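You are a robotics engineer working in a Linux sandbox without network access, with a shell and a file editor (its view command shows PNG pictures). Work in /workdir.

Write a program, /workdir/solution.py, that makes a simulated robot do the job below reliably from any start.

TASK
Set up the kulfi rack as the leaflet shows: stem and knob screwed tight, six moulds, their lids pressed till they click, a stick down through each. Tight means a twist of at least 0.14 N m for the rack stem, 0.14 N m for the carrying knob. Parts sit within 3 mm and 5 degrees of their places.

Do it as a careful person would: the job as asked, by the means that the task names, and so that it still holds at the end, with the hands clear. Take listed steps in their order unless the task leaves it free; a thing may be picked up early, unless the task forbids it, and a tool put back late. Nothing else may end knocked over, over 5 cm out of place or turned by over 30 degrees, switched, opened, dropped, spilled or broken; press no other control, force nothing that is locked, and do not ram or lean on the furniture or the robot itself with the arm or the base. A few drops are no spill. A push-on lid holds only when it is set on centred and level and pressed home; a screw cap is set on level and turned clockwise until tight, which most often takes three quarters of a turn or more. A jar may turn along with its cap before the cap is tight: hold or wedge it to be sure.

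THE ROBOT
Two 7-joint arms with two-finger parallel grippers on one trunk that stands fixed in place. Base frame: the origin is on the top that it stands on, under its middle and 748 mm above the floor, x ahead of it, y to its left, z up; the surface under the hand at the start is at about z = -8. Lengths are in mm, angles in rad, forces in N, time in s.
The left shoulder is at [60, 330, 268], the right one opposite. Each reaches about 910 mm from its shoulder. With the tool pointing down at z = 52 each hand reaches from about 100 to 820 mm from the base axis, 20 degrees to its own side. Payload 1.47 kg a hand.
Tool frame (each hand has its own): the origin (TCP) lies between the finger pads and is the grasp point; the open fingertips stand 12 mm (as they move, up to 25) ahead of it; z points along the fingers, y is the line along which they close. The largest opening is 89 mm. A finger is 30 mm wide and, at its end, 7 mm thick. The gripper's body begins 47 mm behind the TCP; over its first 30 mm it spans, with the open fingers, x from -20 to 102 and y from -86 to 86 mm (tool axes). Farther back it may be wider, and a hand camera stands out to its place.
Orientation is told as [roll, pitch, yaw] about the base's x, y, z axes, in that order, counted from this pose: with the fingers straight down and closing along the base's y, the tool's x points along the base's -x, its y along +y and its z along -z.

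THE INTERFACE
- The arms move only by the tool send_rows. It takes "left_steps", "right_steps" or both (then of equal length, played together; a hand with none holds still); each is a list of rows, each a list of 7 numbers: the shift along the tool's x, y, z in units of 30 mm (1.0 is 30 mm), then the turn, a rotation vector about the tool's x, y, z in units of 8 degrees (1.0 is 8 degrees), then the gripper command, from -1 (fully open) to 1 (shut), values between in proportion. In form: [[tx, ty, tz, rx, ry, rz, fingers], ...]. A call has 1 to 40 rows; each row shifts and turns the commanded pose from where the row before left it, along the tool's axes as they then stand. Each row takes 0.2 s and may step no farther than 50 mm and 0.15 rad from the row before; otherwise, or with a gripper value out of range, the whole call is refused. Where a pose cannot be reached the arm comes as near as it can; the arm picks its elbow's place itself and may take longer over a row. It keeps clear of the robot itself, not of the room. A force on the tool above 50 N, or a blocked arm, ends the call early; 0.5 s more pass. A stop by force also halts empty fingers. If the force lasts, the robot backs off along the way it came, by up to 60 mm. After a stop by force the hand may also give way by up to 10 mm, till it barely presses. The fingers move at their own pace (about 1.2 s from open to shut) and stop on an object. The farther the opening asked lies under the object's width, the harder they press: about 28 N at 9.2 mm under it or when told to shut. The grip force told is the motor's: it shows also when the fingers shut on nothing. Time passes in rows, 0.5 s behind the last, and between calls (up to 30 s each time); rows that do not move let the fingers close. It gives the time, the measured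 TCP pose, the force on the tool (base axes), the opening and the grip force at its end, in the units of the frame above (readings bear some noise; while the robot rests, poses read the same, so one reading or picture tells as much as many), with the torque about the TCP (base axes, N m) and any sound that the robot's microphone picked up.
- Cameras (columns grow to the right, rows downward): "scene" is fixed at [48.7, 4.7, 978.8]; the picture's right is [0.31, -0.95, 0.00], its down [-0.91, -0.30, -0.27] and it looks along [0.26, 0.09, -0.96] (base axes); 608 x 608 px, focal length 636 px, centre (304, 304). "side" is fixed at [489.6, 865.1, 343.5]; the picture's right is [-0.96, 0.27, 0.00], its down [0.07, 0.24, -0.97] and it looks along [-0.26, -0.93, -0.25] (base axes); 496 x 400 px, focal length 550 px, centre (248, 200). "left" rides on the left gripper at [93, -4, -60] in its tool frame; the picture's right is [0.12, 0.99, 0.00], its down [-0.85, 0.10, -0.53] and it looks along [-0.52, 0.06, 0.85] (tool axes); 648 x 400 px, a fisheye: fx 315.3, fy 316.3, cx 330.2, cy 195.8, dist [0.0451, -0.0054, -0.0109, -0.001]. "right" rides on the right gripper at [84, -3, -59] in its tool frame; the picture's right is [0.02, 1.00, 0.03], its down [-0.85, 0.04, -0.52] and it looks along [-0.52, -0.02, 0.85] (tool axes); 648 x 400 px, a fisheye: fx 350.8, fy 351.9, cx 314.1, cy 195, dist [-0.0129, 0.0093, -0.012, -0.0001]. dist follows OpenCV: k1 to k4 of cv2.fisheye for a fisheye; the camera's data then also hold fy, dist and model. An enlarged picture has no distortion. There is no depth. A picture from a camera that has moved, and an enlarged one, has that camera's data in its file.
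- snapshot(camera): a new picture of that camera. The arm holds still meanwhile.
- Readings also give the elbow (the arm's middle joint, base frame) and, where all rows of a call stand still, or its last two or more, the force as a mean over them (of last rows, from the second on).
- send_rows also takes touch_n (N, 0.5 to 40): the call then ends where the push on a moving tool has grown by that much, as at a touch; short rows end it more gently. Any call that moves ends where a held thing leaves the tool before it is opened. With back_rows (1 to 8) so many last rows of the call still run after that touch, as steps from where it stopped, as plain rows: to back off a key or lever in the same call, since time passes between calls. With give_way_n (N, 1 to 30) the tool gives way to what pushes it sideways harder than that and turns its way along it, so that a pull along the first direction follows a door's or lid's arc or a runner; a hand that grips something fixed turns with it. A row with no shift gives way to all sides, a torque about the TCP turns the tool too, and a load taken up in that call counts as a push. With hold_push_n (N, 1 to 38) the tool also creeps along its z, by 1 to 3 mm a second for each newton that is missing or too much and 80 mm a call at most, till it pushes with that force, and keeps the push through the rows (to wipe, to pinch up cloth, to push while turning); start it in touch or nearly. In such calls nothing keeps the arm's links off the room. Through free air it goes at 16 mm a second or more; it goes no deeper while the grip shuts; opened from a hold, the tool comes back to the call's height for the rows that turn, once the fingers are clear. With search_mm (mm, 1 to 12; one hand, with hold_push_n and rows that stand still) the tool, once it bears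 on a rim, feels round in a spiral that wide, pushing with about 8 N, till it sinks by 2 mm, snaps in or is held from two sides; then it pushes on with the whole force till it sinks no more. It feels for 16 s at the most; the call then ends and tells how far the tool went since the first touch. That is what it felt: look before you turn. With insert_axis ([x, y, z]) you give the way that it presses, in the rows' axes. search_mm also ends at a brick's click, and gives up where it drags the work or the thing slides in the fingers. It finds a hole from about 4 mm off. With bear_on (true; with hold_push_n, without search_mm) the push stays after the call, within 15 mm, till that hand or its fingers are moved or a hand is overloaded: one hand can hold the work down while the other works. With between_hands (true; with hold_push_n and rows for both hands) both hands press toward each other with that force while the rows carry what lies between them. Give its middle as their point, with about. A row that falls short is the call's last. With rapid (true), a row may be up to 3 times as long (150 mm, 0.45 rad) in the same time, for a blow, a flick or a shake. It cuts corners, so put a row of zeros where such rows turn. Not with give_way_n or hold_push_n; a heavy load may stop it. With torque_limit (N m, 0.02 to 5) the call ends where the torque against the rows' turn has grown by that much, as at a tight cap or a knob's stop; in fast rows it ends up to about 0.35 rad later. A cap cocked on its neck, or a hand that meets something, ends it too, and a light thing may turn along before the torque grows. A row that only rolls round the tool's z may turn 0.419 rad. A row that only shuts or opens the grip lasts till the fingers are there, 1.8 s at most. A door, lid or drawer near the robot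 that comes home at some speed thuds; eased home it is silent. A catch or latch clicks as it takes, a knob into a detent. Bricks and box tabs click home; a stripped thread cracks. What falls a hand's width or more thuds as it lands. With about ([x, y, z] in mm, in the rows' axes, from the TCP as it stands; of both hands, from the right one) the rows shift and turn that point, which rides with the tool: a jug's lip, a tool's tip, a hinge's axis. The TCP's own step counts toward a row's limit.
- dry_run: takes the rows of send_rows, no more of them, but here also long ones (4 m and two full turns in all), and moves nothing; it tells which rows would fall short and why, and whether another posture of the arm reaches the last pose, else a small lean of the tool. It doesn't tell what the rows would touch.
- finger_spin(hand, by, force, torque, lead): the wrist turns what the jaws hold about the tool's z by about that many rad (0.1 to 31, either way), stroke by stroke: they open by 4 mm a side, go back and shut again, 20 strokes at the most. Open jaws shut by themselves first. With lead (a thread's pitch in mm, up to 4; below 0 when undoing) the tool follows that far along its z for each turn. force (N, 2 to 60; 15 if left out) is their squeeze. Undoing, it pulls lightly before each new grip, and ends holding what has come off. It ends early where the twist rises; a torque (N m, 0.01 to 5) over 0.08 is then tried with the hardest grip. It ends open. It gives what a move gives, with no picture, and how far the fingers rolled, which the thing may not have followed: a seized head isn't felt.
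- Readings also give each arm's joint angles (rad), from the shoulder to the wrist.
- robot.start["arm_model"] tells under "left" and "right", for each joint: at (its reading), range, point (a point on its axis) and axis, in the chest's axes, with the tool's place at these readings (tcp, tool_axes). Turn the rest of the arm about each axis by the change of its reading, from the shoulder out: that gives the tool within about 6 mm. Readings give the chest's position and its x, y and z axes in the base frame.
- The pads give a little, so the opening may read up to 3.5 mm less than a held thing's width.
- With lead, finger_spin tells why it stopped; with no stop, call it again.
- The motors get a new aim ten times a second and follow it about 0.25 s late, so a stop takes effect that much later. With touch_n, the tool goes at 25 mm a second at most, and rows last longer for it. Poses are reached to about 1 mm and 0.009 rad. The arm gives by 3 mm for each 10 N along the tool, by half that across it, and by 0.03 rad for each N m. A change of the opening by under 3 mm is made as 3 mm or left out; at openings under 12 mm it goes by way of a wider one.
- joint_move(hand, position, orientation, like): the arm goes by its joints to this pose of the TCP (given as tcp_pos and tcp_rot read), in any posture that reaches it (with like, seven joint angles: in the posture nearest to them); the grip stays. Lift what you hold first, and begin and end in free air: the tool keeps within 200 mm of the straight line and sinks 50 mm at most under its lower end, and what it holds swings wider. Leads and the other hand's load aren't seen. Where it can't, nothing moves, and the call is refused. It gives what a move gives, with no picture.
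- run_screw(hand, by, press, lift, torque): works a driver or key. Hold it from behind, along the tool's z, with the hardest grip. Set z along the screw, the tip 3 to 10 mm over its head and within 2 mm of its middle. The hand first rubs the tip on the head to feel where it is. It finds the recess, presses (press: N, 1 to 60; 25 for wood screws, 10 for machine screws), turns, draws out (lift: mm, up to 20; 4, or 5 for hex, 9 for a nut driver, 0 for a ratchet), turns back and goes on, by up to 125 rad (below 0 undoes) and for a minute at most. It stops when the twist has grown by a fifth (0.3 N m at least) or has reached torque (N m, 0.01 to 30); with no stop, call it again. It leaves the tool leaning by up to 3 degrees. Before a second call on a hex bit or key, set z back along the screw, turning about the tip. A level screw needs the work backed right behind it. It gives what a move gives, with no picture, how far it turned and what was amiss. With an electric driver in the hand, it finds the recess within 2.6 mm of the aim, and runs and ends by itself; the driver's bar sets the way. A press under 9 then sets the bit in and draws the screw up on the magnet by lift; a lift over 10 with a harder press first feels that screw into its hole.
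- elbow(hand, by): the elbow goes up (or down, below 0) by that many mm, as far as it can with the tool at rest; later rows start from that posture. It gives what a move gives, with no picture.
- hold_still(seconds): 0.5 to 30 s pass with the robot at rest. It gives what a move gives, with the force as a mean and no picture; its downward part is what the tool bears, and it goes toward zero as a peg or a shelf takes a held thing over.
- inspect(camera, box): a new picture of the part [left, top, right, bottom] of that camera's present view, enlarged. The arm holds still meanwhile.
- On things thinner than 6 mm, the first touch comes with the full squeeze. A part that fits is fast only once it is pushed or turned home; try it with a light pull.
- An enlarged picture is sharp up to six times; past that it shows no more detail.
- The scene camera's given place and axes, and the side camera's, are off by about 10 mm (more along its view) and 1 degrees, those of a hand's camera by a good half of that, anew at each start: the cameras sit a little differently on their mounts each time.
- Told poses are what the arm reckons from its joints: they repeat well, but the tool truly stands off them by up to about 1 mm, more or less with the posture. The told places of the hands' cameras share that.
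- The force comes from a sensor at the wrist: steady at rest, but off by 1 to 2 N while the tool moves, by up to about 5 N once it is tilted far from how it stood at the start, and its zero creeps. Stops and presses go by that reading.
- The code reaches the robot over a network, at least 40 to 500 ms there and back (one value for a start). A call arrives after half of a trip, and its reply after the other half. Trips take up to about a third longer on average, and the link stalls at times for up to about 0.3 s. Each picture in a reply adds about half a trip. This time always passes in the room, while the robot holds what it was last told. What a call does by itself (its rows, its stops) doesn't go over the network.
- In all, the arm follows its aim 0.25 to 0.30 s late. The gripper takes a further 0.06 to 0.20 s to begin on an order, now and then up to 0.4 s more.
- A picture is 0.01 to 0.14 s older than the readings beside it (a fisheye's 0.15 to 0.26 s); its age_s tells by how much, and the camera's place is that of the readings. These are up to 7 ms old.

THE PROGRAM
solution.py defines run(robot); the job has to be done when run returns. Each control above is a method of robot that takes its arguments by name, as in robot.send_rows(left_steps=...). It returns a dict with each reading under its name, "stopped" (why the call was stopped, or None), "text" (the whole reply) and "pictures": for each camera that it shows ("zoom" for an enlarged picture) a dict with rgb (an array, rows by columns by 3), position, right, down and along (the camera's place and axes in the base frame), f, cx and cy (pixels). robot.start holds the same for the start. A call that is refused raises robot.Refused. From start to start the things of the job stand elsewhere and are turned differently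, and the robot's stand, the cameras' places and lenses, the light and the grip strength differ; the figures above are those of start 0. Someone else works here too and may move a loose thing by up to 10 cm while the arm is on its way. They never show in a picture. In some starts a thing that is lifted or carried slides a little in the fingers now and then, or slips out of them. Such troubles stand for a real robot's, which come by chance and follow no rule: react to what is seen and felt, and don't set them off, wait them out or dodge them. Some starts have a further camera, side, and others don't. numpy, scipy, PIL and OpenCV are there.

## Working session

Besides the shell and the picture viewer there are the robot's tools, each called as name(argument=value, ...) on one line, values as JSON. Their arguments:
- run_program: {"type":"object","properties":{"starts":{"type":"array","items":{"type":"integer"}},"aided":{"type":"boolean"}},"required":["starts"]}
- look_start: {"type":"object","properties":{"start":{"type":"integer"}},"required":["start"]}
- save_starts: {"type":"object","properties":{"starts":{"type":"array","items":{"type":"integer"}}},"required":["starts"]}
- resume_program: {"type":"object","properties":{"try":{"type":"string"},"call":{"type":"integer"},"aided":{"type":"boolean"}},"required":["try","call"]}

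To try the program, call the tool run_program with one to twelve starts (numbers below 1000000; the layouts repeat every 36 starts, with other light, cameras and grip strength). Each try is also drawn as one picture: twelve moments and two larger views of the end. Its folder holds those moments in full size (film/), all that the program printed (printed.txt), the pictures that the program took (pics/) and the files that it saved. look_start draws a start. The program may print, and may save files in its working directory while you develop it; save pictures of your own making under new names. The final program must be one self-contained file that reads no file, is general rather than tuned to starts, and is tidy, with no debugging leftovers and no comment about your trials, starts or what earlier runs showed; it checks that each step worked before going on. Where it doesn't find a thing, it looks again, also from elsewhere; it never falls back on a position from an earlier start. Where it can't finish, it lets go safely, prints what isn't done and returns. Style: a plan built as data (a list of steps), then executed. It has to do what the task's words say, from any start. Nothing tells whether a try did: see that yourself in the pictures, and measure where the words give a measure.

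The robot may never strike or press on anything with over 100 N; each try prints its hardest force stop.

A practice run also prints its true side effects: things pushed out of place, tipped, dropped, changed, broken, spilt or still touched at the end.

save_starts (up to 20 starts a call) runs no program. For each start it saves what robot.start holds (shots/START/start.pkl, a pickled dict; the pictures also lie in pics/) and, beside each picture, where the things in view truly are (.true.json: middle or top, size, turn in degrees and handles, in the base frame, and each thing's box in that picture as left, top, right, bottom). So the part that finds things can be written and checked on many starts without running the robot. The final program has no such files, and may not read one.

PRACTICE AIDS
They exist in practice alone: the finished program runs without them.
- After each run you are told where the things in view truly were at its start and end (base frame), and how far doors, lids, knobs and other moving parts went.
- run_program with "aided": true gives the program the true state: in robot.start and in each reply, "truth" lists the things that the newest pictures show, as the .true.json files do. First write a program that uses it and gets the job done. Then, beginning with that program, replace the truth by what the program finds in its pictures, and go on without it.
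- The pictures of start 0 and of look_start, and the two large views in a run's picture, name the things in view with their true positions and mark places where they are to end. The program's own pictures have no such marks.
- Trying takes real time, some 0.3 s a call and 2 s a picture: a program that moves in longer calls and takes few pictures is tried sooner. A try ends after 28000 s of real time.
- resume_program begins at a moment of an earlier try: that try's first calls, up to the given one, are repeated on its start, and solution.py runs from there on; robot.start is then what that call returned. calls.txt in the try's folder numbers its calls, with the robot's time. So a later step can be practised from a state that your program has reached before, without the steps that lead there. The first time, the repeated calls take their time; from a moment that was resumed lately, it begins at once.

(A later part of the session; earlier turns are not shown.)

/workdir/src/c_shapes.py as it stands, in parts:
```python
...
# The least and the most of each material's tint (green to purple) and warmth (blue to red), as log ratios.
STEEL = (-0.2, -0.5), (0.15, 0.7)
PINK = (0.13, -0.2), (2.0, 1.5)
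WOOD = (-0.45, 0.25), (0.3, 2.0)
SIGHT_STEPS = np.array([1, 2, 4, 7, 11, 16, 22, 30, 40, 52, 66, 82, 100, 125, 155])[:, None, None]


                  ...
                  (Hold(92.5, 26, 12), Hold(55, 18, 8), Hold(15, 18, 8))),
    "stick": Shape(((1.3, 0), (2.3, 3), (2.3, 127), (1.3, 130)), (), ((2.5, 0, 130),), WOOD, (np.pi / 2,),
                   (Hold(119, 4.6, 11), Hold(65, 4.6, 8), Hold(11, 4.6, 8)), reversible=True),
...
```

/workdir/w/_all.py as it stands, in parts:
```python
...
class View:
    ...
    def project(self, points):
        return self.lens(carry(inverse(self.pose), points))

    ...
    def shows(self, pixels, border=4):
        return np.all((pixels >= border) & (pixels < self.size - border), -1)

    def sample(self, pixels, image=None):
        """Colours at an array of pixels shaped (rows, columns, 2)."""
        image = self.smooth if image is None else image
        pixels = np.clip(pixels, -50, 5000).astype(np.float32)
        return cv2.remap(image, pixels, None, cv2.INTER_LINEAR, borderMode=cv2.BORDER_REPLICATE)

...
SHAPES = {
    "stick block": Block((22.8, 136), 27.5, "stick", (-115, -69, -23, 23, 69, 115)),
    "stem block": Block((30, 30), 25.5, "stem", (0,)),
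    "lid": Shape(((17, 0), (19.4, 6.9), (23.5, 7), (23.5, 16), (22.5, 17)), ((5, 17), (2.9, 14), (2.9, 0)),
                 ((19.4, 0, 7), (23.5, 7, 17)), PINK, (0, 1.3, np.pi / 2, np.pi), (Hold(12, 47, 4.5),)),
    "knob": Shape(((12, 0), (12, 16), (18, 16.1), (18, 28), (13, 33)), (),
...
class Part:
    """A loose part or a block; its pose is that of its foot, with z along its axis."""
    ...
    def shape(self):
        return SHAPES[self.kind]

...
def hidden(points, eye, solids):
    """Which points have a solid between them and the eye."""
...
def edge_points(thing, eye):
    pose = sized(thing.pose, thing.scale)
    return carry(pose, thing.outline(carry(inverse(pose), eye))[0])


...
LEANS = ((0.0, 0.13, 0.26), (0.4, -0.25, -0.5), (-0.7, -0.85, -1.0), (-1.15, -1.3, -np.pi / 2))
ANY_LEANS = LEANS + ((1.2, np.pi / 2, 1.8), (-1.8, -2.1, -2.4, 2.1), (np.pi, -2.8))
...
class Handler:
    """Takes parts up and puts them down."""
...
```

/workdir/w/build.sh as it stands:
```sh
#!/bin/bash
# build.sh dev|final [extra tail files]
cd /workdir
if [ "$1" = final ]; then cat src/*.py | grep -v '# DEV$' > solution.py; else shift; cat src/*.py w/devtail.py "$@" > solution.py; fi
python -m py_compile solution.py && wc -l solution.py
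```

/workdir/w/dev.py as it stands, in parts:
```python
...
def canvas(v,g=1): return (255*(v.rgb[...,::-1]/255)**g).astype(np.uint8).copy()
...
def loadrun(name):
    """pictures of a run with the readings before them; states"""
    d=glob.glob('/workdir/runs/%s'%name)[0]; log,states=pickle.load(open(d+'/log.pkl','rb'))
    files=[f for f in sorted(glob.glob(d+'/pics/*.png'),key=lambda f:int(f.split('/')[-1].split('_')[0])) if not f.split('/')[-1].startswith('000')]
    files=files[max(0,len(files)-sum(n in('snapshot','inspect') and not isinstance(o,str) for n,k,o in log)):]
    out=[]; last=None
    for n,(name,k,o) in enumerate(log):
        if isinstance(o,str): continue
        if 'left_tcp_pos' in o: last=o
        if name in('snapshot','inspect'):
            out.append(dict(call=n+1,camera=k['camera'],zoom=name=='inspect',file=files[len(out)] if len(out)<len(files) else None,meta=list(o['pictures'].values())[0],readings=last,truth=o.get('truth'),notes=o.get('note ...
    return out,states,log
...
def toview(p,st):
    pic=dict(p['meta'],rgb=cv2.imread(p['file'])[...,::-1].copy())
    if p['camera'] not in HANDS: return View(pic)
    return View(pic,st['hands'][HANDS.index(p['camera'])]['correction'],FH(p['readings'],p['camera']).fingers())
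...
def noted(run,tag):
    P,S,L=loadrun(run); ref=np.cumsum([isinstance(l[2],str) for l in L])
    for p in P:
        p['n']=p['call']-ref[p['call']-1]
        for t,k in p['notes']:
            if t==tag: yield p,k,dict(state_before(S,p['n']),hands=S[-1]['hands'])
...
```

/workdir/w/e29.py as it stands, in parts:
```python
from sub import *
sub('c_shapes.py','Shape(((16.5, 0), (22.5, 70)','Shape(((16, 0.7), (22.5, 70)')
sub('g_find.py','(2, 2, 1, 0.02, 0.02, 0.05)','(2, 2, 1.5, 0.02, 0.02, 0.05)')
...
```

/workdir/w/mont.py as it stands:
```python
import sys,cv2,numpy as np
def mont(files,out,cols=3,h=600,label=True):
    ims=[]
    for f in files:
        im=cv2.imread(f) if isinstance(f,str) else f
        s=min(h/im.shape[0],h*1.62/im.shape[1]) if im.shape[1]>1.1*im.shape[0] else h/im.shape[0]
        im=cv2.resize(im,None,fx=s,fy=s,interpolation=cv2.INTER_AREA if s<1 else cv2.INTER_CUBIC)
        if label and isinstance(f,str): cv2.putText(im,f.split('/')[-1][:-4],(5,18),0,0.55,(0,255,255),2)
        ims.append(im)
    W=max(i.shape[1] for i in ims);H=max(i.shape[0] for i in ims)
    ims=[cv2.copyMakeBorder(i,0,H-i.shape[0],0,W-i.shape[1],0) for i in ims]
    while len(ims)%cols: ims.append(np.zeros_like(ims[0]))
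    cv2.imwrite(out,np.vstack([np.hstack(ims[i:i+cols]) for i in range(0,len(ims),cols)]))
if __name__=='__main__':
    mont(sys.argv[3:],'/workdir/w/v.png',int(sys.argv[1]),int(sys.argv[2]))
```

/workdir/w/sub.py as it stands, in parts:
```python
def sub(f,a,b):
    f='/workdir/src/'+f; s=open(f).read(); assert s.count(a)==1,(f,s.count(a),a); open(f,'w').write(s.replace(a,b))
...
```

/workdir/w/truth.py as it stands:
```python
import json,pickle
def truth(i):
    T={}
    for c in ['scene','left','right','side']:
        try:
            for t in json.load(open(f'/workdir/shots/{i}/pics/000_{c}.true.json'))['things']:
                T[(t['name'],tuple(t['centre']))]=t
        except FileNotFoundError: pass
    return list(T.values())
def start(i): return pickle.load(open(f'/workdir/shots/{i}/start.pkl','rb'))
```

```bash
cd /workdir/w && cat > t64.py <<'EOF'
from dev import *
import collections
D=collections.defaultdict(list); ims=[]
for run in [d.split('/')[-1] for d in sorted(glob.glob('/workdir/runs/'+sys.argv[1]))]:
    for p,k,st in noted(run,'examine'):
        if k['share']<0.6 or not st['rack']: continue
        v=toview(p,st); part=Part(k['part'][0],k['seen'],st['rack'][1]); pts=edge_points(part,v.eye); px=v.project(pts); free=v.shows(px)&~hidden(pts,v.eye,v.fingers)
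        inner=0.65*px[free]+0.35*px[free].mean(0); c=v.sample(inner[None])[0]; r,g,b=np.log(c+2).T; hue=np.median([(r+b)/2-g,r-b],axis=1)
        D[part.kind].append((*hue,int(run[9:]))); lo,hi=part.shape.colour
        if min(*(hue-lo),*(hi-hue))<0.02: print(run,p['n'],part.kind,hue,np.median(c,0)); ims.append(cv2.resize(canvas(v),(250,250)))
for k,v in D.items():
    v=np.array(v); print(k,len(v),SHAPES[k].colour,'tint',np.percentile(v[:,0],[0,1,10,90,99,100]),'warm',np.percentile(v[:,1],[0,1,99,100]))
if ims: cv2.imwrite('o.png',np.hstack(ims[:6]))
EOF
OMP_NUM_THREADS=1 python t64.py '02[457]*'
```

```text
024_start98 513 lid [0.14 0.15] [254.58 205.88 219.69]
025_start107 612 stick [0.37 0.58] [130.93  88.24  71.59]
025_start75 411 lid [0.13 0.29] [152.13 114.84 113.98]
025_start97 430 lid [0.14 0.41] [171.09 119.84 111.84]
027_start129 644 stick [0.4  0.65] [106.7   69.08  37.06]
027_start198 528 lid [0.12 0.32] [226.97 171.31 164.24]
stem block 36 ((-0.45, 0.25), (0.3, 2.0)) tint [-0.24 -0.21 -0.13  0.    0.03  0.03] warm [0.43 0.44 0.83 0.86]
lid 662 ((0.13, -0.2), (2.0, 1.5)) tint [0.12 0.18 0.27 0.53 0.61 0.62] warm [0.15 0.22 0.76 0.83]
knob 194 ((-0.45, 0.25), (0.3, 2.0)) tint [-0.2  -0.14 -0.08  0.09  0.16  0.17] warm [0.38 0.43 1.1  1.15]
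mould 677 ((-0.2, -0.5), (0.15, 0.7)) tint [-0.17 -0.14 -0.11  0.01  0.06  0.07] warm [-0.01  0.02  0.38  0.43]
stick block 38 ((-0.45, 0.25), (0.3, 2.0)) tint [-0.22 -0.2  -0.13 -0.    0.02  0.02] warm [0.41 0.42 0.8  0.82]
stem 147 ((-0.2, -0.5), (0.15, 0.7)) tint [-0.12 -0.11 -0.08  0.03  0.06  0.07] warm [-0.03 -0.03  0.29  0.31]
stick 385 ((-0.45, 0.25), (0.3, 2.0)) tint [-0.29 -0.28 -0.23  0.1   0.26  0.4 ] warm [0.5  0.54 1.14 1.2 ]
```

```bash
cd /workdir/w && cat > e30.py <<'EOF'
from sub import *
sub('c_shapes.py','STEEL = (-0.2, -0.5)','STEEL = (-0.24, -0.5)')
sub('c_shapes.py','PINK = (0.13, -0.2)','PINK = (0.08, -0.2)')
sub('c_shapes.py','WOOD = (-0.45, 0.25), (0.3, 2.0)\n','WOOD = (-0.45, 0.25), (0.3, 2.0)\nBAMBOO = (-0.45, 0.25), (0.6, 2.0)\n')
sub('c_shapes.py','((2.5, 0, 130),), WOOD,','((2.5, 0, 130),), BAMBOO,')
EOF
python e30.py; cat > banktail.py <<'EOF'

_cp = Handler.choose_pick
def _choose(self, parts, delivery, groups=LEANS, banks=(0.0,)):
    return None if groups is ANY_LEANS and banks == (0.0,) else _cp(self, parts, delivery, groups, banks)
Handler.choose_pick = _choose
BANKS = (-0.5, 0.5)
EOF
grep -n "aside\|== .put mould" ../runs/027_start134/printed.txt | cut -c1-80; python resume.py 027_start134 'put mould 4 in' 'put mould 6 in' /workdir/w/banktail.py
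```

```text
149:== [put mould 1 in] call 407 sim 835 real 1435 cpu 334
156:== [put mould 2 in] call 429 sim 870 real 1474 cpu 337
163:== [put mould 3 in] call 450 sim 905 real 1513 cpu 341
170:== [put mould 4 in] call 472 sim 941 real 1559 cpu 345
171:  aside right [228.1 296.2  19.4] lean 1.80 open 51
190:== [put mould 5 in] call 535 sim 1103 real 1791 cpu 406
191:  aside left [193.5 358.9  21.6] lean 2.10 open 56
209:== [put mould 6 in] call 597 sim 1256 real 1959 cpu 459
2344 solution.py
call 472
```

resume_program(try="027_start134", call=472)

```text
start 134: the program ran to its end; ended at 1279 s after 129 calls; force stops 0; side effects: the hand isn't clear of kulfi knob; picture: runs/029_start134/film.png
truly, at the start (base frame, mm): mould rack middle [323.0, 48.0, 29.0], turned -94.0 degrees; kulfi mould middle [118.0, 92.0, 29.0], turned 43.0 degrees; bamboo stick middle [550.0, 244.0, 64.0], turned -97.0 degrees; kulfi mould middle [220.0, 359.0, 9.0], turned -92.0 degrees; bamboo stick middle [540.0, 202.0, 64.0], turned -97.0 degrees; kulfi mould middle [347.0, 262.0, 37.0], turned -39.0 degrees; bamboo stick middle [535.0, 159.0, 64.0], turned -97.0 degrees; kulfi mould middle [211.0, 299.0, 10.0], turned -101.0 degrees; bamboo stick middle [530.0, 116.0, 64.0], turned -97.0 degrees; kulfi mould middle [421.0, 213.0, 37.0], turned 134.0 degrees; bamboo stick middle [524.0, 73.0, 64.0], turned -97.0 degrees; kulfi mould middle [470.0, 344.0, 37.0], turned -165.0 degrees; bamboo stick middle [519.0, 30.0, 64.0], turned -97.0 degrees; rack stem middle [491.0, -95.0, 55.0], turned 55.0 degrees; carrying knob middle [430.0, 111.0, 15.0], turned 89.0 degrees; mould lid middle [189.0, 164.0, -1.0], turned 14.0 degrees
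truly, at the end (base frame, mm): mould rack middle [325.0, 46.0, 29.0], turned -82.0 degrees; kulfi mould middle [317.0, 106.0, 41.0], turned -168.0 degrees; bamboo stick middle [550.0, 244.0, 64.0], turned -97.0 degrees; kulfi mould middle [381.0, 23.0, 41.0], turned -167.0 degrees; bamboo stick middle [540.0, 202.0, 64.0], turned -97.0 degrees; kulfi mould middle [269.0, 68.0, 41.0], turned 165.0 degrees; bamboo stick middle [535.0, 159.0, 64.0], turned -97.0 degrees; kulfi mould middle [335.0, -14.0, 41.0], turned -139.0 degrees; bamboo stick middle [529.0, 116.0, 64.0], turned -97.0 degrees; kulfi mould middle [374.0, 83.0, 41.0], turned -77.0 degrees; bamboo stick middle [524.0, 73.0, 64.0], turned -97.0 degrees; kulfi mould middle [277.0, 8.0, 41.0], turned -167.0 degrees; bamboo stick middle [519.0, 30.0, 64.0], turned -97.0 degrees; rack stem middle [325.0, 46.0, 99.0], turned 74.0 degrees; carrying knob middle [325.0, 46.0, 156.0], turned 125.0 degrees; mould lid middle [189.0, 164.0, -1.0], turned 14.0 degrees
lse [562.4 258.5   8.1] [-1.  -0.1  0.2] score 0.06 True
  pick left [390.1 275.7  25.4] lean 0.40 open 56
   examine mould [411.1 238.2  16.6] tilt 85.4 moved [-0.2  0.  -0.7] share 0.87 True
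   rack [325.8  45.7   0.2] [ 0.2  0.1 38.3] share 0.48
   held foot [ 0.6 -0.4 -0.2] turn 0.2 share 0.81
   rests at -0.5 [ 0.3 -0.9  0.4]
   examine mould [381.6  23.3  41.7] tilt 0.2 moved [-0.5 -0.1 -0.6] share 0.97 True
== [put mould 6 in] call 601 sim 1278 real 425 cpu 124
The kulfi rack is set up.
```

```bash
cd /workdir && grep -v '^\s*$' runs/029_start134/printed.txt | cut -c1-130 | grep -v 'fallen.*False *$' | grep -v '^survey' | head -50
```

```text
  aside right [169.  296.5  34.4] lean 1.80 open 56
   examine mould [211.  296.6   8.8] tilt 84.1 moved [ 1.  -2.7 -0.7] share 0.49 True
   fallen mould False [412.3 237.8  17. ] [-0.2  1.   0.1] score 0.21 True
   examine mould [412.2 238.5  16.9] tilt 84.9 moved [ 0.2  0.8 -0.2] share 0.89 True
   fallen mould False [562.2 258.6   8.5] [-1.  -0.2  0.2] score 0.06 True
  pick left [403.2 276.8  39.2] lean 0.26 open 56
   examine mould [412.  237.9  17.1] tilt 84.7 moved [0.1 0.2 0.1] share 0.88 True
   rack [325.5  45.6   0.1] [ 0.1 -0.1 38.2] share 0.59
   held foot [ 0.1 -0.5  0. ] turn 0.9 share 0.85
   rests at 0.2 [-0.1 -0.9  0.5]
   examine mould [334.8 -13.6  41.8] tilt 0.3 moved [ 0.7  0.5 -0.5] share 0.87 True
== [put mould 5 in] call 537 sim 1113 real 218 cpu 68
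  aside right [190.3 347.4  32.9] lean 1.80 open 56
   examine mould [220.3 358.2   9.3] tilt 87.0 moved [ 0.3 -0.2 -0.9] share 0.75 True
   fallen mould False [411.5 238.3  17.1] [-0.5  0.9  0.1] score 0.23 True
   examine mould [411.3 238.8  16.7] tilt 85.2 moved [-0.   0.6 -0.5] share 0.84 True
   fallen mould False [375.9 300.7  16.4] [ 0.5 -0.9  0.1] score 0.08 True
   fallen mould False [379.4 302.1  17. ] [ 0.4 -0.9  0.1] score 0.08 True
   fallen mould False [562.4 258.5   8.1] [-1.  -0.1  0.2] score 0.06 True
  pick left [390.1 275.7  25.4] lean 0.40 open 56
   examine mould [411.1 238.2  16.6] tilt 85.4 moved [-0.2  0.  -0.7] share 0.87 True
   rack [325.8  45.7   0.2] [ 0.2  0.1 38.3] share 0.48
   held foot [ 0.6 -0.4 -0.2] turn 0.2 share 0.81
   rests at -0.5 [ 0.3 -0.9  0.4]
   examine mould [381.6  23.3  41.7] tilt 0.2 moved [-0.5 -0.1 -0.6] share 0.97 True
== [put mould 6 in] call 601 sim 1278 real 425 cpu 124
The kulfi rack is set up.
```

```bash
cd /workdir && cp -r src w/src_030 && w/build.sh dev
```

```text
2336 solution.py
```

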